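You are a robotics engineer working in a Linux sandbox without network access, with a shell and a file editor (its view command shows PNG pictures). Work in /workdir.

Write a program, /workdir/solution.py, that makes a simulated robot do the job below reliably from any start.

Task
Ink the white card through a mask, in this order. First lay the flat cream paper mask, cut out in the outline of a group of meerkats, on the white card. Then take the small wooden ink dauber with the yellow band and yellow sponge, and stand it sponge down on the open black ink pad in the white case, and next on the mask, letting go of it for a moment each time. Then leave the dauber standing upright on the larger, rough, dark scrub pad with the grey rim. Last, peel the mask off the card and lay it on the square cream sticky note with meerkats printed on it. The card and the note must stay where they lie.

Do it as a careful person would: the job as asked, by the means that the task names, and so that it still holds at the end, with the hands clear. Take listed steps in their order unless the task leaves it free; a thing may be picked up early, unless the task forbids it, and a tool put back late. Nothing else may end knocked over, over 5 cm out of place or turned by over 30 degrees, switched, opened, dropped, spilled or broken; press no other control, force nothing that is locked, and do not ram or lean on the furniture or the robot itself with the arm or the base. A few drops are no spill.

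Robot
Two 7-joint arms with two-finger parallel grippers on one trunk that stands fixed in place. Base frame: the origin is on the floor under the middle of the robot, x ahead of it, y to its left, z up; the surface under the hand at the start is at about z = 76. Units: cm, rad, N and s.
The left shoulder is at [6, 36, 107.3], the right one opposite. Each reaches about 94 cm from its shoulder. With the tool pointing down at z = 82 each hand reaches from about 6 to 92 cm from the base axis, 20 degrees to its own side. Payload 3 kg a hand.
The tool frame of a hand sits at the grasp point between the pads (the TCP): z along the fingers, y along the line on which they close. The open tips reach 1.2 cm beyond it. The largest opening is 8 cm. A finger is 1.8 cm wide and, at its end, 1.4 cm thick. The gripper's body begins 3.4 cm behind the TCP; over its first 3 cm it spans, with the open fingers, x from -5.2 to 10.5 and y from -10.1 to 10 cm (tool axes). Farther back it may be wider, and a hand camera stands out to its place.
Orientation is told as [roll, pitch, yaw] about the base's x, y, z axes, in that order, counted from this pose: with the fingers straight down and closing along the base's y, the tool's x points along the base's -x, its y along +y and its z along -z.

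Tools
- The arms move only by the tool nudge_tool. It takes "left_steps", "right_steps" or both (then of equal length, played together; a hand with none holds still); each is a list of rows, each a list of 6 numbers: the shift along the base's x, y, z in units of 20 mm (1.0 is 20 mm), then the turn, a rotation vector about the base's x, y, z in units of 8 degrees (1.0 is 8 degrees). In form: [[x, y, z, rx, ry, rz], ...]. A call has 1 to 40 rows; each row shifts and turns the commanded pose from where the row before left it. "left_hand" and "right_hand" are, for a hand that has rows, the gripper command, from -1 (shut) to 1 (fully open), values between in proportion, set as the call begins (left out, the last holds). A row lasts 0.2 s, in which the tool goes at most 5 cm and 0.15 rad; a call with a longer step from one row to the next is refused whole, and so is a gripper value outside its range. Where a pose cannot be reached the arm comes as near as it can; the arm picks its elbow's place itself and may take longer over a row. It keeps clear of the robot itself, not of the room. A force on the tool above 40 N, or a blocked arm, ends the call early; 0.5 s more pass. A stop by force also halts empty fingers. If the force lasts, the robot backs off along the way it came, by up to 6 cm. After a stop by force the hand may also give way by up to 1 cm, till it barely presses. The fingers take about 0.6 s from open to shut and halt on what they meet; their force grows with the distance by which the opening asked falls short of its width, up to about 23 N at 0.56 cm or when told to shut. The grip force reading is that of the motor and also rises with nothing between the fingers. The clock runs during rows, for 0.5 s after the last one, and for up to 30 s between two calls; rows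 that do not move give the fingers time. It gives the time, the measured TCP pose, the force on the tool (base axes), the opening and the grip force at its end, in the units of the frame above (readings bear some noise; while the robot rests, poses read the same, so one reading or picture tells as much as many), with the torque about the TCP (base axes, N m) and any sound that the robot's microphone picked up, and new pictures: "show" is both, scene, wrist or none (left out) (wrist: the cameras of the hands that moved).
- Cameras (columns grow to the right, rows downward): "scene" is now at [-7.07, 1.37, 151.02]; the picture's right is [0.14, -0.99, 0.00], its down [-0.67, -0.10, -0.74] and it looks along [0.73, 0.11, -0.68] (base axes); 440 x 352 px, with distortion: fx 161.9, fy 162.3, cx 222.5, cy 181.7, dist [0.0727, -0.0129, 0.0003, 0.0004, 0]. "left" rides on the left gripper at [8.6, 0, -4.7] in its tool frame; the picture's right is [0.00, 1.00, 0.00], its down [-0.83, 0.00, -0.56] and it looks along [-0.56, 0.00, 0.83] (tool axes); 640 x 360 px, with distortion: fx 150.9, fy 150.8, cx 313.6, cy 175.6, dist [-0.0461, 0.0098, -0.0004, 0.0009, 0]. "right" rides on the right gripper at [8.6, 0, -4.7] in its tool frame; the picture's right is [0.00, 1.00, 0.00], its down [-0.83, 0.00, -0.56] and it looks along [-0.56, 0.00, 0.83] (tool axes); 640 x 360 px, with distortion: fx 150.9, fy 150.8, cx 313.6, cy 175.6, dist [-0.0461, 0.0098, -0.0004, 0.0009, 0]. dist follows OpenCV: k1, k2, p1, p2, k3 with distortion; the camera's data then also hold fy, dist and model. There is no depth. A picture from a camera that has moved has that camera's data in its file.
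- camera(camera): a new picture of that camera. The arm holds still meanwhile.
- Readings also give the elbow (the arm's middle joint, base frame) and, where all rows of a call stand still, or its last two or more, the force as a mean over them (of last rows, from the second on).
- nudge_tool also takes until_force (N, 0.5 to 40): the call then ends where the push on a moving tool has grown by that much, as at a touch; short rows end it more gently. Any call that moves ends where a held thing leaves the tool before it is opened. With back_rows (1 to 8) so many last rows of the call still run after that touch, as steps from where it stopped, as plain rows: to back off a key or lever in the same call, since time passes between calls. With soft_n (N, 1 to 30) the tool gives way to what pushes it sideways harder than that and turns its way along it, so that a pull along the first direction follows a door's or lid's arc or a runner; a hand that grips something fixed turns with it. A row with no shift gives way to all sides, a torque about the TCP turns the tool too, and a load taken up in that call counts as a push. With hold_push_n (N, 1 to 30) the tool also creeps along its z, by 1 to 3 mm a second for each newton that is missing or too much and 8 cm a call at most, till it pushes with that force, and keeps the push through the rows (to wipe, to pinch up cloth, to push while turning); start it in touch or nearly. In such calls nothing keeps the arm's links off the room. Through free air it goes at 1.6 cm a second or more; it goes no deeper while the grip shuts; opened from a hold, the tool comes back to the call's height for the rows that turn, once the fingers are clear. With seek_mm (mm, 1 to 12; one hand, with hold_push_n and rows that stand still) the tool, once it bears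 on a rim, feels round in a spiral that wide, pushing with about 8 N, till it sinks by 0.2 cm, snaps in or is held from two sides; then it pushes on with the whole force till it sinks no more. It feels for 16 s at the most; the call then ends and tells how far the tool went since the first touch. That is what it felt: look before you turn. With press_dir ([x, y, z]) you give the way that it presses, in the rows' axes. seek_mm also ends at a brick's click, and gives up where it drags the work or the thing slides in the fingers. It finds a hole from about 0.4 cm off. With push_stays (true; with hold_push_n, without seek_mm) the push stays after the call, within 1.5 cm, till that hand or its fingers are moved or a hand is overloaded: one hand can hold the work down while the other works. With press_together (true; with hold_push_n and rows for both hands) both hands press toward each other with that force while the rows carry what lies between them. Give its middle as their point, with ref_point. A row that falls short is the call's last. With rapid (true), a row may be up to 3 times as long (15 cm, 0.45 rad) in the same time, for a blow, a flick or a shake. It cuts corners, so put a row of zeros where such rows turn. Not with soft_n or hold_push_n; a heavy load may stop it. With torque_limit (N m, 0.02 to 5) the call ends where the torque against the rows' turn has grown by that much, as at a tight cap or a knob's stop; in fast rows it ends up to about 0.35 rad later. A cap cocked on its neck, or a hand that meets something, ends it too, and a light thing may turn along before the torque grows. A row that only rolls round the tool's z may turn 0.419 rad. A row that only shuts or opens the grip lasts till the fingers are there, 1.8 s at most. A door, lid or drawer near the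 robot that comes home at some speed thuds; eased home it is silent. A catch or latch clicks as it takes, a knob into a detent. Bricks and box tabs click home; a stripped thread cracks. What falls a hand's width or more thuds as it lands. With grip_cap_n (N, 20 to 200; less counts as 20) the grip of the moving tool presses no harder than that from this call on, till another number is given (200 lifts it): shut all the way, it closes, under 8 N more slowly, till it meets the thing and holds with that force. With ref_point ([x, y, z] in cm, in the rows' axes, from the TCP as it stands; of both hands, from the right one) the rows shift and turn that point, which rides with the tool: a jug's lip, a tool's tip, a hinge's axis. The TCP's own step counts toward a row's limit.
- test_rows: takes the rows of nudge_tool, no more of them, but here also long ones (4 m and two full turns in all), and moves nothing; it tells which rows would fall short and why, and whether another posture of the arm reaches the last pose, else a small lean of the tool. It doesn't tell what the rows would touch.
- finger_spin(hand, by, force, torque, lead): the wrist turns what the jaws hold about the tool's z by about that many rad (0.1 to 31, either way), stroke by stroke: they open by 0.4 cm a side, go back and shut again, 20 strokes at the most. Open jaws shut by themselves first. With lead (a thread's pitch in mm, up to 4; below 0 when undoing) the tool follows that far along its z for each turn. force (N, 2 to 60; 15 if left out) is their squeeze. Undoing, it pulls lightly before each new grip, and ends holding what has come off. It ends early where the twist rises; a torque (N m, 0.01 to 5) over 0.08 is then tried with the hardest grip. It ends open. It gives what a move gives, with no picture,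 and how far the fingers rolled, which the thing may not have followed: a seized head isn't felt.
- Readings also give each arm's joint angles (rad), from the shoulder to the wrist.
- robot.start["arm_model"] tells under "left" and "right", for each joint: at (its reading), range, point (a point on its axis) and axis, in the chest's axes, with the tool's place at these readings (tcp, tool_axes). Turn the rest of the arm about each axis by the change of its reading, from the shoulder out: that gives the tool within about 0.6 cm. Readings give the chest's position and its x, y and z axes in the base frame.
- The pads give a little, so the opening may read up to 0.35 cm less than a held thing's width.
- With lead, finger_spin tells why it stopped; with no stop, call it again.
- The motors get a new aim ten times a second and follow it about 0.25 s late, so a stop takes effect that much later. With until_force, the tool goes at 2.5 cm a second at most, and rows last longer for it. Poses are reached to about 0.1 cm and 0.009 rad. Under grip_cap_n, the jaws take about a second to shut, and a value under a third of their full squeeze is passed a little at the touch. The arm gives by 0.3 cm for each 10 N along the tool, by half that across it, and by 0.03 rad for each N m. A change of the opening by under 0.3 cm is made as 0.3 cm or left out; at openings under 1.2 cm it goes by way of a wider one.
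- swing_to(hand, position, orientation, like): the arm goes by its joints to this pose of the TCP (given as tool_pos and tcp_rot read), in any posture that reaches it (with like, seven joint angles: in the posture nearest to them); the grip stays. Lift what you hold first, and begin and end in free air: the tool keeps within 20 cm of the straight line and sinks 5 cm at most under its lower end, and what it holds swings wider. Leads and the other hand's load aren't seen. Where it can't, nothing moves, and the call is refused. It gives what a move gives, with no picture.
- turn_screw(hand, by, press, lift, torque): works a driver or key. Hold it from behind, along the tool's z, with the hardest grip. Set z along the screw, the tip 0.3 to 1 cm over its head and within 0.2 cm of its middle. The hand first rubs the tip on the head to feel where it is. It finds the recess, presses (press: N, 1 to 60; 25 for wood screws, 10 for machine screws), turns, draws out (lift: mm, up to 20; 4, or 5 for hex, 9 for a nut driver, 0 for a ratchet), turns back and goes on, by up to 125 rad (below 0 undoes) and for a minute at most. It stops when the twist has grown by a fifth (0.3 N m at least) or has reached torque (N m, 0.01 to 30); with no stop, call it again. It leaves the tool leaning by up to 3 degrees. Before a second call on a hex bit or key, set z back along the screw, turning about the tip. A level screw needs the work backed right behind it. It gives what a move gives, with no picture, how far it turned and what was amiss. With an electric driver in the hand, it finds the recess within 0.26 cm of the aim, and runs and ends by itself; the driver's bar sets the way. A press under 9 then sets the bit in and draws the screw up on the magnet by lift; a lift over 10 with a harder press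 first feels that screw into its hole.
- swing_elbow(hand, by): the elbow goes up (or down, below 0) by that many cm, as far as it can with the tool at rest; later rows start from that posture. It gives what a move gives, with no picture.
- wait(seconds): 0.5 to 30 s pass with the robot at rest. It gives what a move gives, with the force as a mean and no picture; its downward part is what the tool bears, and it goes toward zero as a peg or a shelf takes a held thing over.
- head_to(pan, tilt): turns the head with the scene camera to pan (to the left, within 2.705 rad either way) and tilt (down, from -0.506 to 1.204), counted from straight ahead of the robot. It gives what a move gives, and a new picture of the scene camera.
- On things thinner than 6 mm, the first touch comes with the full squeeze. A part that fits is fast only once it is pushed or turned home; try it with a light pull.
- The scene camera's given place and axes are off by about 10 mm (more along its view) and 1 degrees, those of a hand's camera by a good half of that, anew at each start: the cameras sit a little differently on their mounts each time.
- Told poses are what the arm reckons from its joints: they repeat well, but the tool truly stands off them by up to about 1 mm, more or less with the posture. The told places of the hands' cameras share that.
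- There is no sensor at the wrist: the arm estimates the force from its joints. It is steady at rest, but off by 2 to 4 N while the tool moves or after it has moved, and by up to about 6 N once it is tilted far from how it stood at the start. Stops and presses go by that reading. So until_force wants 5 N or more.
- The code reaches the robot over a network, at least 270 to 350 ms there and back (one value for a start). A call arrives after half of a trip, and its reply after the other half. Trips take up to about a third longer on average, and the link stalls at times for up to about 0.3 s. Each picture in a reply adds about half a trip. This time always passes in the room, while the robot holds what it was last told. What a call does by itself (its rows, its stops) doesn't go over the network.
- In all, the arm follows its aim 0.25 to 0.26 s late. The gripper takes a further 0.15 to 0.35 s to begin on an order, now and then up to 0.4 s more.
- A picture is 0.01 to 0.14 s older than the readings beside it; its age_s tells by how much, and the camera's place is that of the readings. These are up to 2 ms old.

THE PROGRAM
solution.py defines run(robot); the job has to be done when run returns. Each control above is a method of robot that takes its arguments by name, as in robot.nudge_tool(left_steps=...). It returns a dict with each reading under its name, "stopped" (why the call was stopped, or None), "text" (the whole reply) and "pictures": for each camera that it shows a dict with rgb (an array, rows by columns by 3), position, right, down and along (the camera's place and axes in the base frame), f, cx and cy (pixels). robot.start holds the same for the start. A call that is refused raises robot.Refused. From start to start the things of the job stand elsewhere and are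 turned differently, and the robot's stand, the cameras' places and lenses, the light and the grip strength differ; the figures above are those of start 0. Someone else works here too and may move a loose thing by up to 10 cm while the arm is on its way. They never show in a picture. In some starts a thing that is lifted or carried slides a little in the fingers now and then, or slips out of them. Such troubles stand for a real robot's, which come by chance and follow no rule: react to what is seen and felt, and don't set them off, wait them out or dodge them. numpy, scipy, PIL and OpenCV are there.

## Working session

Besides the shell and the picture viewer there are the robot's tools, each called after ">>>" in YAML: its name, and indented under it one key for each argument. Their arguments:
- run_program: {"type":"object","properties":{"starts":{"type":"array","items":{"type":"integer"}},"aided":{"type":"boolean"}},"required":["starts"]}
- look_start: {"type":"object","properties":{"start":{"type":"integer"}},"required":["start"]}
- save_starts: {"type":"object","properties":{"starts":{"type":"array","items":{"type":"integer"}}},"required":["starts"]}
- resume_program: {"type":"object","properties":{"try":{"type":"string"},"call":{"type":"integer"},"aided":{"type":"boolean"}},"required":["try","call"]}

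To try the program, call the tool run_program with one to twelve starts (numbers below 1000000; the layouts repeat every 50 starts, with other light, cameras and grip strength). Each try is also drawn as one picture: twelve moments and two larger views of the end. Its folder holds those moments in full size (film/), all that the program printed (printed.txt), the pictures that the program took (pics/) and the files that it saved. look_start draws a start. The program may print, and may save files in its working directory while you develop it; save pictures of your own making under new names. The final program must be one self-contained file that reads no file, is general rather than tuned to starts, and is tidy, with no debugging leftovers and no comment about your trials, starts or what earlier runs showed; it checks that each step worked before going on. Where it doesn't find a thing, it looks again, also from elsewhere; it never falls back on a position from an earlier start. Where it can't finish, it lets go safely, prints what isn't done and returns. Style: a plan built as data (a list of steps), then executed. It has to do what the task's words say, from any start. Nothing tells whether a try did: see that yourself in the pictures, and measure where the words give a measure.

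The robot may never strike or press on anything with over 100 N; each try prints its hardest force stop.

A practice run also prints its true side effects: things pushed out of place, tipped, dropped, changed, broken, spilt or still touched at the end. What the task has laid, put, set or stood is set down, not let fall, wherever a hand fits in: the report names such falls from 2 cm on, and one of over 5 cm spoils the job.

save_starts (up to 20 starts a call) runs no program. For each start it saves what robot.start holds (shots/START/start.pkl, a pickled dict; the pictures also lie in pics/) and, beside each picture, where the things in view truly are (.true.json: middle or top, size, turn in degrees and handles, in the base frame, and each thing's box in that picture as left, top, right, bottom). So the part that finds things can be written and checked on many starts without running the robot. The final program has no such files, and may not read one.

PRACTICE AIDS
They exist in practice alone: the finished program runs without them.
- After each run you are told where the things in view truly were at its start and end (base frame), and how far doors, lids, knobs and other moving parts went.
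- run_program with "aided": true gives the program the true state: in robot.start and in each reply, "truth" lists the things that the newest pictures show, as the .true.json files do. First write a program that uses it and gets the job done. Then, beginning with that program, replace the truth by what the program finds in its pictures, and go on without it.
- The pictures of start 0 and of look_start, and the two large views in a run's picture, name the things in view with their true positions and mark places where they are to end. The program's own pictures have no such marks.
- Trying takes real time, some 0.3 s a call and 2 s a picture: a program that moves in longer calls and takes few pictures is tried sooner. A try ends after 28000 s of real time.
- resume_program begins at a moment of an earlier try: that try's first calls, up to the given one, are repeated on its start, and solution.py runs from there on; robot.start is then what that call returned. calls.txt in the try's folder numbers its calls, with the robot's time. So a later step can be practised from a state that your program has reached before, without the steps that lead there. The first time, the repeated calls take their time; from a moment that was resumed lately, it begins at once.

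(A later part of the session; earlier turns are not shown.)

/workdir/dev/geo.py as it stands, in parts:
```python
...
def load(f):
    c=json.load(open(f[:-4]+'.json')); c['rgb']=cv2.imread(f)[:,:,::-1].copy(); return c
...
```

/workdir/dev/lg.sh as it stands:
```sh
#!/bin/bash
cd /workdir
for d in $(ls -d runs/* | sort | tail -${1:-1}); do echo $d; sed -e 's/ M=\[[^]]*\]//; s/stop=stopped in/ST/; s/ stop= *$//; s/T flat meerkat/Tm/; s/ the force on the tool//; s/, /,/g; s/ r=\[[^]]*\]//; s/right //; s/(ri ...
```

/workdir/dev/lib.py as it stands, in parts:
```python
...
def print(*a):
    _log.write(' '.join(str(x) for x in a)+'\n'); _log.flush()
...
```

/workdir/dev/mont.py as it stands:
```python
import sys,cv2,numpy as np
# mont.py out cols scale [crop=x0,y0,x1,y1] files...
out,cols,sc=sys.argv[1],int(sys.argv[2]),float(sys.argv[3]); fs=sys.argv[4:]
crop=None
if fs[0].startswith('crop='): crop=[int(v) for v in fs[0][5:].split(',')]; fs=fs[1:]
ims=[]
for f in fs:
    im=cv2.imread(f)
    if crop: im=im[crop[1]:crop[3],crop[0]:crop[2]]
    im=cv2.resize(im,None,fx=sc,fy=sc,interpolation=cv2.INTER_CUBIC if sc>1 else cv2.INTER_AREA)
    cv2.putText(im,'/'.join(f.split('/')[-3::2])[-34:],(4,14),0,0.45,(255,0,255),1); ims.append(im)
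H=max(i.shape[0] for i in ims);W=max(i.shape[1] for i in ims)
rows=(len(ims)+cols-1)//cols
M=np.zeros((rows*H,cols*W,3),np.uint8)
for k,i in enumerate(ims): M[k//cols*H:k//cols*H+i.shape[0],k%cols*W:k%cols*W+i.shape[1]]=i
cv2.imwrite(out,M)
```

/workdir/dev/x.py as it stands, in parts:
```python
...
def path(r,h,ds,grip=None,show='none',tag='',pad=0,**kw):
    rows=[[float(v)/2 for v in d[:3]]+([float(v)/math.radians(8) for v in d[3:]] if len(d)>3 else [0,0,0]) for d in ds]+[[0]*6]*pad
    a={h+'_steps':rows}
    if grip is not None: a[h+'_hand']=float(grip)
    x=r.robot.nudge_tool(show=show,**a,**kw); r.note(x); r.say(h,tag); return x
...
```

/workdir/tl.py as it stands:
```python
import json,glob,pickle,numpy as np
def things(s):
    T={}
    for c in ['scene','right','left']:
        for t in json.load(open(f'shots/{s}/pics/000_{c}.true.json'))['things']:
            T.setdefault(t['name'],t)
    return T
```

```bash
/workdir/dev/lg.sh | sed 's/ F=.* w=/ w=/; s/flat m//; s/white/w/'
```

```text
runs/024_start3
astride    p=[58.03,4.86,77.79] w=1.41 g=0.0
shut       p=[58.03,4.86,77.8] w=0.59 g=0.1
     [56.0,5.8,76.4] [[54.9,9.3,76.4],[54.4,2.6,76.4],[58.0,4.3,76.8],[58.0,5.4,76.9]] 76.9
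shut       p=[58.03,4.86,77.8] w=0.07 g=24.7
     [56.1,5.7,76.4] [[54.9,9.2,76.4],[54.6,2.4,76.4],[58.1,4.3,76.7],[58.1,5.4,76.8]] 76.9
peel       p=[57.75,4.85,78.12] w=0.07 g=25.0
     [55.9,5.6,76.4] [[54.7,9.1,76.4],[54.5,2.3,76.4],[57.8,4.3,77.0],[57.8,5.4,77.1]] 77.2
    w  [55.8,5.5,76.3] [[50.8,12.0,76.3],[50.6,-0.7,76.3],[60.8,-0.9,76.3],[61.0,11.8,76.3]] 76.3
peel       p=[57.64,4.84,78.38] w=0.07 g=24.7
     [55.9,5.6,76.5] [[54.6,9.1,76.4],[54.4,2.3,76.4],[57.7,4.3,77.3],[57.7,5.4,77.4]] 77.4
    w  [55.8,5.5,76.3] [[50.8,12.0,76.3],[50.6,-0.7,76.3],[60.7,-0.9,76.3],[61.0,11.8,76.3]] 76.3
peel       p=[57.02,4.84,79.23] w=0.07 g=24.4
     [55.6,5.6,76.7] [[54.6,9.1,76.4],[54.1,2.4,76.4],[57.1,4.3,78.1],[57.1,5.4,78.3]] 78.3
    w  [55.6,5.5,76.4] [[50.8,12.1,76.3],[50.2,-0.6,76.3],[60.3,-1.1,76.4],[61.0,11.6,76.5]] 76.5
peel       p=[56.37,4.89,80.04] w=0.07 g=24.9
     [55.4,5.7,77.1] [[54.4,9.2,76.4],[54.1,2.4,76.4],[56.4,4.4,78.9],[56.4,5.4,79.0]] 79.1
    w  [55.5,5.6,76.3] [[50.6,12.0,76.3],[50.3,-0.7,76.3],[60.4,-0.9,76.3],[60.7,11.8,76.3]] 76.3
peel       p=[55.86,4.84,80.85] w=0.07 g=24.9
     [54.9,5.6,77.8] [[53.8,9.0,76.9],[54.5,2.3,76.4],[55.9,4.3,79.7],[55.9,5.4,79.9]] 79.9
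    w  [55.8,5.5,76.3] [[50.9,12.0,76.3],[50.6,-0.7,76.3],[60.8,-1.0,76.3],[61.1,11.7,76.3]] 76.3
peel       p=[55.21,4.86,81.63] w=0.07 g=24.7
     [53.9,5.6,78.9] [[52.8,9.1,78.3],[52.7,2.3,78.2],[55.3,4.3,80.5],[55.3,5.4,80.6]] 80.7
    w  [55.8,5.5,76.3] [[50.9,12.0,76.3],[50.6,-0.7,76.3],[60.8,-1.0,76.3],[61.1,11.7,76.3]] 76.3
peel       p=[54.96,4.87,82.46] w=0.07 g=25.1
     [53.6,5.6,79.8] [[52.5,9.1,79.1],[52.4,2.3,79.0],[55.0,4.3,81.3],[55.0,5.4,81.5]] 81.5
    w  [55.8,5.5,76.3] [[50.9,12.0,76.3],[50.6,-0.7,76.3],[60.8,-1.0,76.3],[61.1,11.7,76.3]] 76.3
peel       p=[54.6,4.86,83.21] w=0.07 g=24.6
     [53.3,5.6,80.5] [[52.2,9.1,79.9],[52.0,2.3,79.8],[54.6,4.3,82.1],[54.6,5.4,82.2]] 82.3
    w  [55.8,5.5,76.3] [[50.9,12.0,76.3],[50.6,-0.7,76.3],[60.8,-1.0,76.3],[61.1,11.7,76.3]] 76.3
```

```bash
cd /workdir; cat > /tmp/a.py <<'EOF'
import sys,pickle,json; sys.path.insert(0,'/workdir/dev'); sys.path.insert(0,'/workdir')
import numpy as np
from scipy.spatial.transform import Rotation as Rot
from tl import things
R0=np.diag([-1.,1,-1])
seen={}
for s in range(40):
    T=things(s); m=T['flat meerkat mask']['centre']; d=T['yellow ink dauber']['centre']; sc=T.get('stamp scrub pad',{}).get('centre',[0,0,0])
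    seen.setdefault((m[0],m[1]),[]).append(s)
    st=pickle.load(open(f'shots/{s}/start.pkl','rb'))
    if s<8:
      for h in ('left','right'):
        c=st['pictures'][h]; R=Rot.from_euler('xyz',st[h+'_tcp_rot']).as_matrix()@R0
        print(s,h,np.round(R.T@(np.array(c['position'])-st[h+'_tool_pos']),2),np.round(R.T@c['along'],3),np.round(R.T@c['right'],3),c['f'],c['cx'],c['cy'],c['rgb'].shape)
print(sorted(seen.items()))
print([ (s,round(things(s)['yellow ink dauber']['centre'][0]-things(s)['flat meerkat mask']['centre'][0]),round(things(s)['yellow ink dauber']['centre'][1]-things(s)['flat meerkat mask']['centre'][1])) for s in range(40)])
EOF
python3 /tmp/a.py; python3 dev/mont.py pics/m.png 2 4 crop=215,195,415,305 shots/0/pics/000_right.png shots/5/pics/000_left.png runs/021_start3/pics/006_right.png runs/023_start3/pics/041_right.png
```

```text
0 left [ 8.62 -0.05 -4.75] [-0.562  0.001  0.827] [-0.001  1.    -0.002] 150.9 313.6 175.6 (360, 640, 3)
0 right [ 8.5  -0.08 -4.67] [-0.561  0.001  0.828] [-0.     1.    -0.001] 150.9 313.6 175.6 (360, 640, 3)
1 left [ 8.62  0.08 -4.74] [-0.563 -0.003  0.826] [-0.001  1.     0.002] 150.9 313.6 175.6 (360, 640, 3)
1 right [ 8.55  0.02 -4.49] [-0.562 -0.002  0.827] [0.    1.    0.003] 150.9 313.6 175.6 (360, 640, 3)
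2 left [ 8.66  0.07 -4.75] [-0.562 -0.002  0.827] [-0.002  1.     0.   ] 150.9 313.6 175.6 (360, 640, 3)
2 right [ 8.65 -0.02 -4.67] [-0.562 -0.001  0.827] [-0.002  1.     0.   ] 150.9 313.6 175.6 (360, 640, 3)
3 left [ 8.61  0.05 -4.73] [-0.562  0.001  0.827] [-0.001  1.    -0.002] 150.9 313.6 175.6 (360, 640, 3)
3 right [ 8.94  0.01 -4.46] [-0.563  0.001  0.827] [-0.001  1.    -0.002] 150.9 313.6 175.6 (360, 640, 3)
4 left [ 8.5   0.01 -4.77] [-0.563  0.     0.826] [ 0.  1. -0.] 150.9 313.6 175.6 (360, 640, 3)
4 right [ 8.53  0.09 -4.68] [-0.563  0.001  0.826] [ 0.     1.    -0.001] 150.9 313.6 175.6 (360, 640, 3)
5 left [ 8.51  0.05 -4.74] [-0.563  0.     0.826] [0.002 1.    0.001] 150.9 313.6 175.6 (360, 640, 3)
5 right [ 8.57  0.11 -4.68] [-0.563  0.     0.826] [ 0.  1. -0.] 150.9 313.6 175.6 (360, 640, 3)
6 left [ 8.5  -0.05 -4.71] [-0.562 -0.001  0.827] [-0.001  1.     0.   ] 150.9 313.6 175.6 (360, 640, 3)
6 right [ 8.49  0.08 -4.68] [-0.562 -0.002  0.827] [-0.001  1.     0.001] 150.9 313.6 175.6 (360, 640, 3)
7 left [ 8.5  -0.02 -4.74] [-0.563  0.     0.827] [-0.001  1.    -0.001] 150.9 313.6 175.6 (360, 640, 3)
7 right [ 8.51  0.03 -4.64] [-0.563  0.001  0.827] [ 0.001  1.    -0.001] 150.9 313.6 175.6 (360, 640, 3)
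[((41.4, -5.0), [4, 15, 18, 22, 26, 32, 36, 38]), ((41.4, 0.0), [3, 6, 7, 8, 9, 11, 16, 24, 27, 28, 29, 34, 39]), ((41.4, 5.0), [14, 17, 25, 31, 37]), ((46.4, -15.0), [33]), ((46.4, -5.0), [5, 19, 20, 23]), ((46.4, 0.0), [12, 13]), ((46.4, 5.0), [1, 21]), ((51.4, -10.0), [0, 10]), ((51.4, 0.0), [30, 35]), ((56.4, -5.0), [2])]
[(0, 12, -36), (1, -5, -30), (2, 3, -12), (3, -7, -23), (4, -2, -20), (5, 4, -18), (6, -8, 7), (7, -4, -37), (8, -10, -10), (9, -7, -9), (10, -4, -17), (11, -19, -3), (12, -13, -13), (13, -21, -14), (14, -18, -15), (15, -3, -34), (16, -8, -11), (17, -12, -34), (18, -19, 1), (19, 0, -12), (20, -9, -9), (21, -12, -6), (22, -2, -34), (23, -12, -13), (24, -4, -16), (25, 10, -30), (26, -7, -27), (27, 2, -14), (28, -19, -11), (29, -5, -28), (30, -18, -26), (31, -9, -8), (32, -19, -28), (33, -5, 2), (34, -9, -7), (35, -11, -8), (36, -4, -39), (37, -18, -22), (38, -3, -39), (39, -12, -5)]
```

View /workdir/pics/m.png

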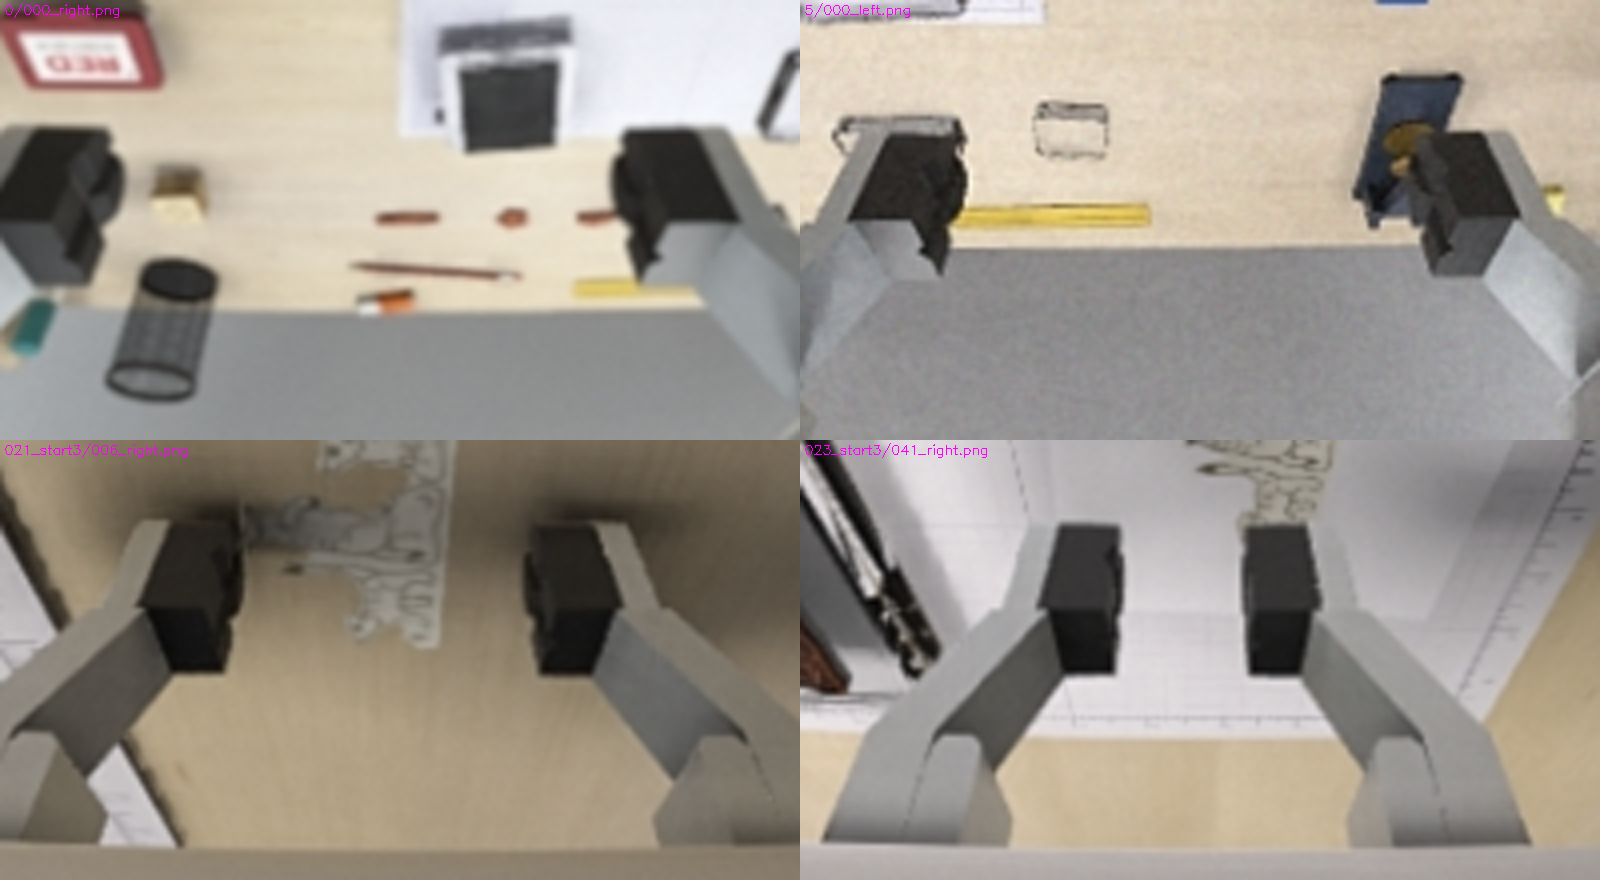

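```bash
cd /workdir; ls; ls dev; cat dev/lib.py dev/x.py; for i in 15 16 17 18; do echo "--- e$i"; cat dev/e$i.py; done; cat dev/geo.py tl.py; cat dev/lg.sh dev/last.sh dev/mont.py
```

```text
dev
layouts.txt
pics
runs
shots
solution.py
start0
tl.py
e1.py
e10.py
e11.py
e12.py
e13.py
e14.py
e15.py
e16.py
e17.py
e18.py
e2.py
e3.py
e4.py
e5.py
e6.py
e7.py
e8.py
e9.py
geo.py
last.sh
lg.sh
lib.py
mk.sh
mont.py
x.py
import numpy as np, cv2, math, pickle, json
from scipy.spatial.transform import Rotation as Rot
_log=open('log.txt','w')
def print(*a):
    _log.write(' '.join(str(x) for x in a)+'\n'); _log.flush()
R0 = np.diag([-1.0, 1.0, -1.0])
def rpy(r=0,p=0,y=0):
    return Rot.from_euler('xyz',[r,p,y]).as_matrix() @ R0
class Rig:
    def __init__(s, robot):
        s.robot=robot; s.last=robot.start; s.cmd={}
        for h in ('left','right'): s.sync(h)
        s.truth={}; s.note(robot.start)
    def note(s,r):
        s.last=r
        t=r.get('truth')
        if t:
            if isinstance(t,dict): t=t.get('things',t)
            for x in t: s.truth[x['name']]=x
    def pos(s,h): return np.array(s.last[h+'_tool_pos'],float)
    def rot(s,h): return rpy(*s.last[h+'_tcp_rot'])
    def sync(s,h): s.cmd[h]=(s.pos(h),s.rot(h))
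    def rows(s,h,p,R,step=4.0,turn=0.13,n=None):
        p0,Rc=s.cmd[h]
        p=p0 if p is None else np.array(p,float)
        R=Rc if R is None else R
        rv=Rot.from_matrix(R@Rc.T).as_rotvec()
        if n is None: n=max(1,int(math.ceil(max(np.linalg.norm(p-p0)/step,np.linalg.norm(rv)/turn))))
        s.cmd[h]=(p,R)
        return [list((p-p0)/n/2.0)+list(rv/n/math.radians(8))]*n
    def go(s,h,p=None,R=None,step=4.0,grip=None,show='none',n=None,pad=0,tag='',**kw):
        s.sync(h)
        rows=s.rows(h,p,R,step,n=n)+[[0]*6]*pad
        rows=[[float(v) for v in r] for r in rows]
        while rows:
            a={h+'_steps':rows[:40]}; rows=rows[40:]
            if grip is not None: a[h+'_hand']=float(grip)
            r=s.robot.nudge_tool(show=show if not rows else 'none',**a,**kw); s.note(r)
        s.say(h,tag)
        return r
    def say(s,h,tag=''):
        r=s.last
        print(f"{tag:10s} t={r['clock']:.1f} {h} p={r[h+'_tool_pos']} r={r[h+'_tcp_rot']} F={r[h+'_contact_force']} M={r[h+'_moment']} w={r[h+'_gripper_width']} g={r[h+'_gripper_force']} stop={str(r['stopped'])[:70] if r['stopped'] else ''}", ('SOUND '+str(r.get('sound')) if r.get('sound') else ''))
    def cam(s,c):
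        r=s.robot.camera(camera=c); s.note(r); return r['pictures'][c]
    def tr(s,name):
        t=s.truth.get(name); print('     T',name[:12],*[t[k] for k in ('centre','own_corners','top_z','lies_open','tilt','yaw') if k in t]); return t
def g(w): return max(-1,min(1,w/4.0-1))
MASK='flat meerkat mask';CARD='white stamped card';NOTE='stamped sticky note';DAUB='yellow ink dauber';INK='black ink pad';SCRUB='stamp scrub pad'
TIP=1.18
def rel(r,h,d=(0,0,0),rv=(0,0,0),n=2,pad=0,grip=None,show='none',tag='',**kw):
    row=[float(v)/n/2 for v in d]+[float(v)/n/math.radians(8) for v in rv]
    a={h+'_steps':[row]*n+[[0]*6]*pad}
    if grip is not None: a[h+'_hand']=float(grip)
    x=r.robot.nudge_tool(show=show,**a,**kw); r.note(x); r.say(h,tag); return x
def tcp_from_pin(th,w,s=1):
    # TCP (u along +B, z) relative to where finger A's lowest edge touches; th>0 raises B
    a=w/2+(1.4 if th>0 else 0)
    u=a*math.cos(th)-TIP*math.sin(th); z=a*math.sin(th)+TIP*math.cos(th)
    if th<=0: u+=1.4
    return np.array([u,z])
class Peel:
    """edge: point on the edge B pushes; u: unit vector from A to B; s: +1 if B is the +y finger"""
    def __init__(P,r,h,edge,u,s,w,z=76.0,gap=0.3,th=None,push=0.15):
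        P.r,P.h,P.w=r,h,w; u=np.array([u[0],u[1],0.0]); P.u=u
        P.ax=np.cross(u,[0,0,1.0]); P.th=-0.09/(w+1.4) if th is None else th
        ty=u*s; P.Ry=rpy(0,0,math.atan2(-ty[0],ty[1]))
        R=Rot.from_rotvec(P.ax*P.th).as_matrix()@P.Ry
        c=np.array([edge[0],edge[1],z])+u*(gap-w/2)
        r.go(h,c+[0,0,3],R,grip=g(w),pad=1)
        r.go(h,c+[0,0,1.7],R,pad=2)
        rel(r,h,[0,0,-1],n=8,until_force=5,tag='touch')
        rel(r,h,[0,0,-push],pad=2,tag='push')
    def step(P,th2,w2,slide=0,dz=0,n=4,show='wrist'):
        d=tcp_from_pin(th2,w2)-tcp_from_pin(P.th,P.w)
        rel(P.r,P.h,P.u*(d[0]+slide)+[0,0,d[1]+dz],P.ax*(th2-P.th),n=n,grip=g(w2),show=show,tag='%.2f %.1f'%(th2,w2)); P.r.tr(MASK)
        P.th,P.w=th2,w2
def T(r,name=MASK):
    t=r.truth[name]; print('   ',name[:6],t['centre'],t['own_corners'],t['top_z'])
def drag(r,h,name,xy,z0,R,push,d,w=0.3,tag=''):
    r.go(h,[xy[0],xy[1],z0+2],R,grip=g(w),pad=1)
    r.go(h,[xy[0],xy[1],z0+0.6],R,pad=2)
    rel(r,h,[0,0,-1.5],n=12,until_force=5,tag='touch'+tag)
    rel(r,h,[0,0,-push],pad=2,tag='push')
    rel(r,h,np.array(d)/2,n=4,pad=2,tag='drag')
    rel(r,h,np.array(d)/2,n=4,pad=2,tag='drag')
    rel(r,h,[0,0,3],show='wrist',tag='up'); T(r,name)
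def path(r,h,ds,grip=None,show='none',tag='',pad=0,**kw):
    rows=[[float(v)/2 for v in d[:3]]+([float(v)/math.radians(8) for v in d[3:]] if len(d)>3 else [0,0,0]) for d in ds]+[[0]*6]*pad
    a={h+'_steps':rows}
    if grip is not None: a[h+'_hand']=float(grip)
    x=r.robot.nudge_tool(show=show,**a,**kw); r.note(x); r.say(h,tag); return x
def tilted(th,yaw=math.pi/2):
    return Rot.from_rotvec([0,th,0]).as_matrix()@rpy(0,0,yaw)
--- e15
def run(robot):
    r=Rig(robot); h='right'
    r.go('left',[50,35,105])
    m=np.array(r.tr(MASK)['centre'])
    w=4.8; R=tilted(0.008)
    c=[m[0]+2.75+0.4-w/2,m[1]-0.5]
    r.go(h,c+[79],R,grip=g(w),pad=2)
    r.go(h,c+[77.7],R,pad=2)
    rel(r,h,[0,0,-1.5],n=12,until_force=5,tag='touch')
    z0=r.pos(h)[2]; x=r.pos(h)[0]+w/2
    adv=x-(m[0]+2.75)+0.12
    path(r,h,[[-adv/4,0,0]]*4+[[-0.08,0,0.05]]*2+[[-0.07,0,0.07]]*4,show='wrist',tag='tab'); T(r)
    x=r.pos(h)[0]+w/2
    rel(r,h,[0.3,0,0],n=2)
    r.go(h,[x+0.1,c[1],z0+1.0],tilted(0),grip=g(1.4),pad=2,show='wrist'); T(r)
    r.go(h,[x+0.1,c[1],z0+0.13],tilted(0),n=4,pad=2,show='wrist',tag='astride'); T(r)
    rel(r,h,n=5,grip=-1,show='wrist',tag='shut'); T(r)
    for k in range(4):
        rel(r,h,[-0.6,0,0.8],n=3,show='wrist',tag='peel'); T(r)
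    for k in range(3):
        rel(r,h,[-0.3,0,0.8],n=3,show='wrist',tag='peel'); T(r)
--- e16
def run(robot):
    r=Rig(robot); h='right'
    rel(r,h,[-0.08,0,0.05],n=2,pad=1)
    for w in (0.9,0.5,0.1):
        rel(r,h,n=5,grip=g(w),show='wrist',tag='shut'); T(r)
    for k in range(2):
        rel(r,h,[-0.2,0,0.3],n=3,show='wrist',tag='peel'); T(r)
    for k in range(4):
        rel(r,h,[-0.6,0,0.8],n=3,show='wrist',tag='peel'); T(r)
    for k in range(2):
        rel(r,h,[-0.3,0,0.8],n=3,show='wrist',tag='peel'); T(r)
--- e17
def run(robot):
    r=Rig(robot); h='right'
    r.go(h,[56.8,5.1,83],tilted(0),pad=1); 
    r.go(h,[56.8,5.1,80.3],tilted(0),n=4,pad=2,show='wrist'); T(r)
    L=3.52; a0=math.atan2(2.65,2.3); 
    A=np.linspace(a0,0.04,7); P=np.stack([L*np.cos(A),0*A,L*np.sin(A)],1)
    D=np.diff(P,axis=0); D[0,2]-=0.08
    for k in range(3):
        path(r,h,[D[2*k]/2]*2+[D[2*k+1]/2]*2,show='wrist',tag='lay'); T(r)
    T(r,CARD)
    for w in (0.4,1.0,2.0):
        rel(r,h,n=4,grip=g(w),show='wrist',tag='open'); T(r); T(r,CARD)
    for k in range(2):
        rel(r,h,[0,0,1.5],n=4,show='wrist',tag='up'); T(r); T(r,CARD)
--- e18
def run(robot):
    r=Rig(robot); h='right'
    r.go(h,[58.0,4.9,78.5],tilted(0),grip=g(1.4),pad=2)
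    r.go(h,[58.0,4.9,77.8],tilted(0),n=4,pad=2,tag='astride'); 
    for w in (0.6,0.1):
        rel(r,h,n=5,grip=g(w),show='wrist',tag='shut'); T(r)
    for k in range(2):
        rel(r,h,[-0.2,0,0.3],n=3,show='wrist',tag='peel'); T(r); T(r,CARD)
    for k in range(4):
        rel(r,h,[-0.6,0,0.8],n=3,show='wrist',tag='peel'); T(r); T(r,CARD)
    for k in range(2):
        rel(r,h,[-0.3,0,0.8],n=3,show='wrist',tag='peel'); T(r); T(r,CARD)
import json,cv2,numpy as np
def load(f):
    c=json.load(open(f[:-4]+'.json')); c['rgb']=cv2.imread(f)[:,:,::-1].copy(); return c
def proj(c,P):
    P=np.asarray(P,float)-np.array(c['position'])
    z=P@np.array(c['along']); x=P@np.array(c['right'])/z; y=P@np.array(c['down'])/z
    k1,k2,p1,p2,k3=c['dist']; r2=x*x+y*y; k=1+r2*(k1+r2*(k2+r2*k3))
    return np.stack([c['f']*(x*k+2*p1*x*y+p2*(r2+2*x*x))+c['cx'],c['fy']*(y*k+p1*(r2+2*y*y)+2*p2*x*y)+c['cy']],-1)
def top(c,x0,x1,y0,y1,z,res):
    X,Y=np.meshgrid(np.arange(x1,x0,-res),np.arange(y1,y0,-res),indexing='ij')
    uv=proj(c,np.stack([X,Y,np.full_like(X,z)],-1)).astype(np.float32)
    return cv2.remap(c['rgb'],uv[...,0],uv[...,1],cv2.INTER_CUBIC)
import json,glob,pickle,numpy as np
def things(s):
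    T={}
    for c in ['scene','right','left']:
        for t in json.load(open(f'shots/{s}/pics/000_{c}.true.json'))['things']:
            T.setdefault(t['name'],t)
    return T
#!/bin/bash
cd /workdir
for d in $(ls -d runs/* | sort | tail -${1:-1}); do echo $d; sed -e 's/ M=\[[^]]*\]//; s/stop=stopped in/ST/; s/ stop= *$//; s/T flat meerkat/Tm/; s/ the force on the tool//; s/, /,/g; s/ r=\[[^]]*\]//; s/right //; s/(right hand)//; s/ t=[0-9.]*//; s/changed by as.*//' $d/log.txt | grep -v '^ *p=' | grep -v '^ *left p=' | cut -c1-${2:-130}; done
#!/bin/bash
# last.sh nruns cols scale crop maxpics
cd /workdir; fs=""
for d in $(ls -d runs/* | sort | tail -${1:-1}); do echo $d; sed -e 's/ M=\[[^]]*\]//; s/stop=stopped in/ST/; s/ stop= *$//; s/T flat meerkat/Tm/; s/ the force on the tool//; s/, /,/g' $d/log.txt | cut -c1-200; fs="$fs $(ls $d/pics/*.png | grep -v 000_ | head -${5:-16})"; done
python3 dev/mont.py pics/m.png ${2:-4} ${3:-2.2} crop=${4:-220,150,420,280} $fs
import sys,cv2,numpy as np
# mont.py out cols scale [crop=x0,y0,x1,y1] files...
out,cols,sc=sys.argv[1],int(sys.argv[2]),float(sys.argv[3]); fs=sys.argv[4:]
crop=None
if fs[0].startswith('crop='): crop=[int(v) for v in fs[0][5:].split(',')]; fs=fs[1:]
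ims=[]
for f in fs:
    im=cv2.imread(f)
    if crop: im=im[crop[1]:crop[3],crop[0]:crop[2]]
    im=cv2.resize(im,None,fx=sc,fy=sc,interpolation=cv2.INTER_CUBIC if sc>1 else cv2.INTER_AREA)
    cv2.putText(im,'/'.join(f.split('/')[-3::2])[-34:],(4,14),0,0.45,(255,0,255),1); ims.append(im)
H=max(i.shape[0] for i in ims);W=max(i.shape[1] for i in ims)
rows=(len(ims)+cols-1)//cols
M=np.zeros((rows*H,cols*W,3),np.uint8)
for k,i in enumerate(ims): M[k//cols*H:k//cols*H+i.shape[0],k%cols*W:k%cols*W+i.shape[1]]=i
cv2.imwrite(out,M)
```

```bash
cd /workdir; cat layouts.txt | head -60; ls shots/3 shots/3/pics; cat shots/3/pics/*scene*.true.json | head -80
```

```text
0 L [59.36, 10.16, 108.76] R [53.77, -34.5, 100.87] [0.145, 0.744] [-0.01, -0.01, 107.28]
    flat meerkat mask [51.4, -10.0, 76.0]   [[50.0, -6.6, 76.0], [50.0, -13.4, 76.0], [53.9, -11.2, 76.0], [54.1, -10.1, 76.0]] 76.0
    white stamped card [65.9, -4.5, 76.3]   [[60.8, 1.9, 76.3], [60.8, -10.8, 76.3], [71.0, -10.8, 76.3], [71.0, 1.9, 76.3]] 76.3
    stamped sticky note [63.8, -19.3, 76.5]   [[60.0, -15.5, 76.3], [60.0, -23.1, 76.3], [67.6, -23.1, 76.8], [67.5, -15.5, 76.8]] 76.8
    yellow ink dauber [63.8, -45.7, 78.5] -142.0 [2.1, 2.1, 5.0]  
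    black ink pad [79.3, -26.2, 77.7] -84.0 [9.1, 10.4, 1.8]  
    stamp scrub pad [36.5, 32.1, 76.7] 49.0 [15.0, 10.5, 1.4]  
    grid paper pad [71.7, -12.1, 76.1] -90.0 [43.2, 27.9, 0.3]  
1 L [55.41, 28.88, 98.89] R [50.2, -16.21, 106.52] [0.147, 0.763] [0.01, 0.0, 107.32]
    flat meerkat mask [46.4, 5.0, 76.0]   [[45.0, 8.4, 76.0], [45.0, 1.6, 76.0], [48.9, 3.8, 76.0], [49.1, 4.9, 76.0]] 76.0
    white stamped card [60.9, 10.6, 76.3]   [[55.8, 16.9, 76.3], [55.8, 4.2, 76.3], [66.0, 4.2, 76.3], [66.0, 16.9, 76.3]] 76.3
    stamped sticky note [58.8, -4.3, 76.5]   [[55.0, -0.5, 76.3], [55.0, -8.1, 76.3], [62.6, -8.0, 76.8], [62.5, -0.4, 76.8]] 76.8
    yellow ink dauber [41.3, -25.2, 78.5] 128.0 [2.1, 2.1, 5.0]  
    black ink pad [74.3, -11.2, 77.7] -84.0 [9.1, 10.4, 1.8]  
    stamp scrub pad [50.7, 33.7, 76.7] 175.0 [15.0, 10.5, 1.4]  
    grid paper pad [66.7, 2.9, 76.1] -90.0 [43.2, 27.9, 0.3]  
2 L [64.83, 21.78, 103.53] R [56.3, -33.33, 104.57] [0.166, 0.984] [-0.01, 0.01, 107.31]
    flat meerkat mask [56.4, -5.0, 76.0]   [[55.0, -1.6, 76.0], [55.0, -8.4, 76.0], [58.9, -6.2, 76.0], [59.1, -5.1, 76.0]] 76.0
    white stamped card [70.9, 0.6, 76.3]   [[65.8, 6.9, 76.3], [65.8, -5.8, 76.3], [76.0, -5.8, 76.3], [76.0, 6.9, 76.3]] 76.3
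    stamped sticky note [68.8, -14.3, 76.5]   [[65.0, -10.5, 76.3], [65.0, -18.1, 76.3], [72.6, -18.0, 76.8], [72.5, -10.4, 76.8]] 76.8
    yellow ink dauber [59.1, -16.9, 78.5] -63.0 [2.1, 2.1, 5.0]  
    black ink pad [84.3, -21.2, 77.7] -84.0 [9.1, 10.4, 1.8]  
    stamp scrub pad [44.5, 29.2, 76.7] 24.0 [15.0, 10.5, 1.4]  
    grid paper pad MISSING
3 L [56.16, 20.26, 108.61] R [50.38, -20.01, 102.44] [0.056, 1.044] [0.01, -0.01, 107.3]
    flat meerkat mask [41.4, 0.0, 76.0]   [[40.0, 3.4, 76.0], [40.0, -3.4, 76.0], [43.9, -1.2, 76.0], [44.1, -0.1, 76.0]] 76.0
    white stamped card [55.9, 5.6, 76.3]   [[50.8, 11.9, 76.3], [50.8, -0.8, 76.3], [61.0, -0.8, 76.3], [61.0, 11.9, 76.3]] 76.3
    stamped sticky note [53.8, -9.3, 76.5]   [[50.0, -5.5, 76.3], [50.0, -13.1, 76.3], [57.6, -13.0, 76.8], [57.5, -5.4, 76.8]] 76.8
    yellow ink dauber [34.3, -23.3, 78.5] 70.0 [2.1, 2.1, 5.0]  
    black ink pad [69.3, -16.2, 77.7] -84.0 [9.1, 10.4, 1.8]  
    stamp scrub pad [30.8, 41.6, 76.7] -180.0 [15.0, 10.5, 1.4]  
    grid paper pad [61.7, -2.1, 76.1] -90.0 [43.2, 27.9, 0.3]  
4 L [53.95, 18.02, 99.72] R [48.05, -34.14, 101.66] [0.157, 0.915] [-0.0, 0.01, 107.28]
    flat meerkat mask [41.4, -5.0, 76.0]   [[40.0, -1.6, 76.0], [40.0, -8.4, 76.0], [43.9, -6.2, 76.0], [44.1, -5.1, 76.0]] 76.0
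    white stamped card [55.9, 0.6, 76.3]   [[50.8, 6.9, 76.3], [50.8, -5.8, 76.3], [61.0, -5.8, 76.3], [61.0, 6.9, 76.3]] 76.3
    stamped sticky note [53.8, -14.3, 76.5]   [[50.0, -10.5, 76.3], [50.0, -18.1, 76.3], [57.6, -18.0, 76.8], [57.5, -10.4, 76.8]] 76.8
    yellow ink dauber [39.5, -25.3, 78.5] 15.0 [2.1, 2.1, 5.0]  
    black ink pad [69.3, -21.2, 77.7] -84.0 [9.1, 10.4, 1.8]  
    stamp scrub pad [28.7, 15.5, 76.7] 157.0 [15.0, 10.5, 1.4]  
    grid paper pad [61.7, -7.1, 76.1] -90.0 [43.2, 27.9, 0.3]  
5 L [61.0, 24.33, 101.64] R [55.57, -25.74, 108.34] [-0.059, 0.689] [0.0, -0.0, 107.29]
    flat meerkat mask [46.4, -5.0, 76.0]   [[45.0, -1.6, 76.0], [45.0, -8.4, 76.0], [48.9, -6.2, 76.0], [49.1, -5.1, 76.0]] 76.0
    white stamped card [60.9, 0.6, 76.3]   [[55.8, 6.9, 76.3], [55.8, -5.8, 76.3], [66.0, -5.8, 76.3], [66.0, 6.9, 76.3]] 76.3
    stamped sticky note [58.8, -14.3, 76.5]   [[55.0, -10.5, 76.3], [55.0, -18.1, 76.3], [62.6, -18.0, 76.8], [62.5, -10.4, 76.8]] 76.8
    yellow ink dauber [50.5, -23.4, 78.5] 106.0 [2.1, 2.1, 5.0]  
    black ink pad [74.3, -21.2, 77.7] -84.0 [9.1, 10.4, 1.8]  
    stamp scrub pad [59.7, 24.1, 76.7] -19.0 [15.0, 10.5, 1.4]  
    grid paper pad [66.7, -7.1, 76.1] -90.0 [43.2, 27.9, 0.3]  
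6 L [49.3, 27.48, 101.42] R [63.87, -25.74, 99.01] [0.162, 0.97] [-0.01, 0.01, 107.3]
    flat meerkat mask [41.4, 0.0, 76.0]   [[40.0, 3.4, 76.0], [40.0, -3.4, 76.0], [43.9, -1.2, 76.0], [44.1, -0.1, 76.0]] 76.0
    white stamped card [55.9, 5.6, 76.3]   [[50.8, 11.9, 76.3], [50.8, -0.8, 76.3], [61.0, -0.8, 76.3], [61.0, 11.9, 76.3]] 76.3
    stamped sticky note [53.8, -9.3, 76.5]   [[50.0, -5.5, 76.3], [50.0, -13.1, 76.3], [57.6, -13.0, 76.8], [57.5, -5.4, 76.8]] 76.8
    yellow ink dauber [33.5, 6.6, 78.5] -94.0 [2.1, 2.1, 5.0]  
    black ink pad [69.3, -16.2, 77.7] -84.0 [9.1, 10.4, 1.8]  
    stamp scrub pad [43.1, 42.2, 76.7] -157.0 [15.0, 10.5, 1.4]  
    grid paper pad [61.7, -2.1, 76.1] -90.0 [43.2, 27.9, 0.3]  
7 L [60.46, 23.05, 107.06] R [59.07, -37.38, 98.8] [0.11, 1.023] [-0.01, 0.01, 107.29]
    flat meerkat mask [41.4, 0.0, 76.0]   [[40.0, 3.4, 76.0], [40.0, -3.4, 76.0], [43.9, -1.2, 76.0], [44.1, -0.1, 76.0]] 76.0
    white stamped card [55.9, 5.6, 76.3]   [[50.8, 11.9, 76.3], [50.8, -0.8, 76.3], [61.0, -0.8, 76.3], [61.0, 11.9, 76.3]] 76.3
    stamped sticky note [53.8, -9.3, 76.5]   [[50.0, -5.5, 76.3], [50.0, -13.1, 76.3], [57.6, -13.0, 76.8], [57.5, -5.4, 76.8]] 76.8
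shots/3:
pics
start.pkl

shots/3/pics:
000_left.json
000_left.png
000_left.true.json
000_right.json
000_right.png
000_right.true.json
000_scene.json
000_scene.png
000_scene.true.json
{"time_s": 0.0, "things": [{"name": "flat meerkat mask", "centre": [41.4, 0.0, 76.0], "corners": [[43.9, -1.2, 76.0], [41.8, 3.2, 76.0], [40.0, 3.4, 76.0], [40.0, -3.4, 76.0]], "top_z": 76.0, "own_corners": [[40.0, 3.4, 76.0], [40.0, -3.4, 76.0], [43.9, -1.2, 76.0], [44.1, -0.1, 76.0]], "lies_open": 1.0, "box": [225, 165, 240, 173]}, {"name": "white stamped card", "centre": [55.9, 5.6, 76.3], "corners": [[61.0, -0.8, 76.3], [61.0, 11.9, 76.3], [50.8, 11.9, 76.3], [50.8, -0.8, 76.3]], "top_z": 76.3, "own_corners": [[50.8, 11.9, 76.3], [50.8, -0.8, 76.3], [61.0, -0.8, 76.3], [61.0, 11.9, 76.3]], "lies_open": 1.0, "box": [209, 137, 235, 154]}, {"name": "yellow ink dauber", "centre": [34.3, -23.3, 78.5], "size": [2.1, 2.1, 5.0], "yaw": 70.0, "tilt": 0, "foot_top_z": [76.0, 81.0], "box": [283, 179, 290, 189]}, {"name": "black ink pad", "centre": [69.3, -16.2, 77.7], "size": [9.1, 10.4, 1.8], "yaw": -84.0, "tilt": 0, "foot_top_z": [76.8, 78.6], "box": [256, 117, 276, 134]}, {"name": "stamp scrub pad", "centre": [30.8, 41.6, 76.7], "size": [15.0, 10.5, 1.4], "yaw": -180.0, "tilt": 0, "foot_top_z": [76.0, 77.4], "box": [117, 169, 152, 202]}, {"name": "stamped sticky note", "centre": [53.8, -9.3, 76.5], "corners": [[57.6, -13.0, 76.8], [57.5, -5.4, 76.8], [50.0, -5.5, 76.3], [50.0, -13.1, 76.3]], "top_z": 76.8, "own_corners": [[50.0, -5.5, 76.3], [50.0, -13.1, 76.3], [57.6, -13.0, 76.8], [57.5, -5.4, 76.8]], "lies_open": 1.0, "box": [245, 143, 261, 156]}, {"name": "ink pad lid", "centre": [69.3, -16.2, 76.7], "size": [9.1, 10.4, 0.9], "yaw": -84.0, "tilt": 180, "foot_top_z": [76.3, 77.2], "box": [255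, 121, 275, 135]}, {"name": "grid paper pad", "centre": [61.7, -2.1, 76.1], "size": [43.2, 27.9, 0.3], "yaw": -90.0, "tilt": 0, "foot_top_z": [76.0, 76.3], "box": [192, 116, 283, 163]}, {"name": "meerkat stamp", "centre": [69.1, 9.4, 78.3], "size": [6.7, 4.4, 0.5], "yaw": -87.0, "tilt": 0, "foot_top_z": [78.0, 78.5], "box": [210, 120, 223, 127]}, {"name": "large acrylic block", "centre": [69.8, 8.9, 77.1], "size": [11.2, 8.7, 1.7], "yaw": -86.0, "tilt": 0, "foot_top_z": [76.3, 78.0], "box": [207, 117, 228, 131]}, {"name": "cream card", "centre": [51.5, -46.0, 76.0], "corners": [[55.5, -51.0, 76.0], [54.9, -40.6, 76.0], [47.5, -41.0, 76.0], [48.1, -51.4, 76.0]], "top_z": 76.0, "own_corners": [[47.5, -41.0, 76.0], [48.1, -51.4, 76.0], [55.5, -51.0, 76.0], [54.9, -40.6, 76.0]], "lies_open": 1.0, "box": [317, 152, 345, 164]}, {"name": "lid of the red ink pad", "centre": [64.7, -45.0, 77.7], "handles": [[61.3, -45.0, 77.7]], "moves": "turns", "axis": [0.0, 1.0, 0.0], "pivot": [68.6, -45.0, 77.0], "now": -0.0, "shut_open": [0.0, 170.0], "box": [313, 128, 336, 141]}, {"name": "red ink pad", "centre": [65.0, -45.0, 76.7], "size": [9.8, 6.8, 1.5], "yaw": -90.0, "tilt": 0, "foot_top_z": [76.0, 77.5], "box": [312, 131, 335, 142]}, {"name": "blue cap", "centre": [71.0, 43.0, 77.6], "size": [3.4, 3.4, 1.0], "yaw": -90.0, "tilt": 0, "foot_top_z": [77.1, 78.1], "box": [150, 115, 158, 121]}, {"name": "blue ink cube", "centre": [71.0, 43.0, 76.8], "size": [3.4, 3.4, 1.7], "yaw": -90.0, "tilt": 0, "foot_top_z": [76.0, 77.7]}, {"name": "small acrylic block", "centre": [87.0, 20.0, 76.8], "size": [5.7, 5.0, 1.7], "yaw": -95.0, "tilt": 0, "foot_top_z": [76.0, 77.7], "box": [195, 98, 207, 106]}]}
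```

View /workdir/start0/pics/000_scene.png

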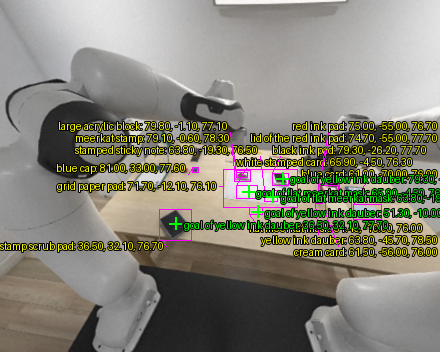

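```bash
cd /workdir; python3 dev/mont.py pics/m.png 3 1.3 shots/{3,6,9,19,33,2}/pics/000_scene.png; python3 dev/mont.py pics/m2.png 3 0.9 shots/{3,6,9}/pics/000_right.png shots/{3,6,9}/pics/000_left.png; ls runs | tail -5; ls runs/024*/ runs/024*/pics
```

```text
020_start3
021_start3
022_start3
023_start3
024_start3
runs/024_start3/:
calls.txt
film
film.png
log.txt
pics
printed.txt
solution.py

runs/024_start3/pics:
043_right.json
043_right.png
047_right.json
047_right.png
048_right.json
048_right.png
050_right.json
050_right.png
051_right.json
051_right.png
052_right.json
052_right.png
053_right.json
053_right.png
055_right.json
055_right.png
056_right.json
056_right.png
057_right.json
057_right.png
058_right.json
058_right.png
```

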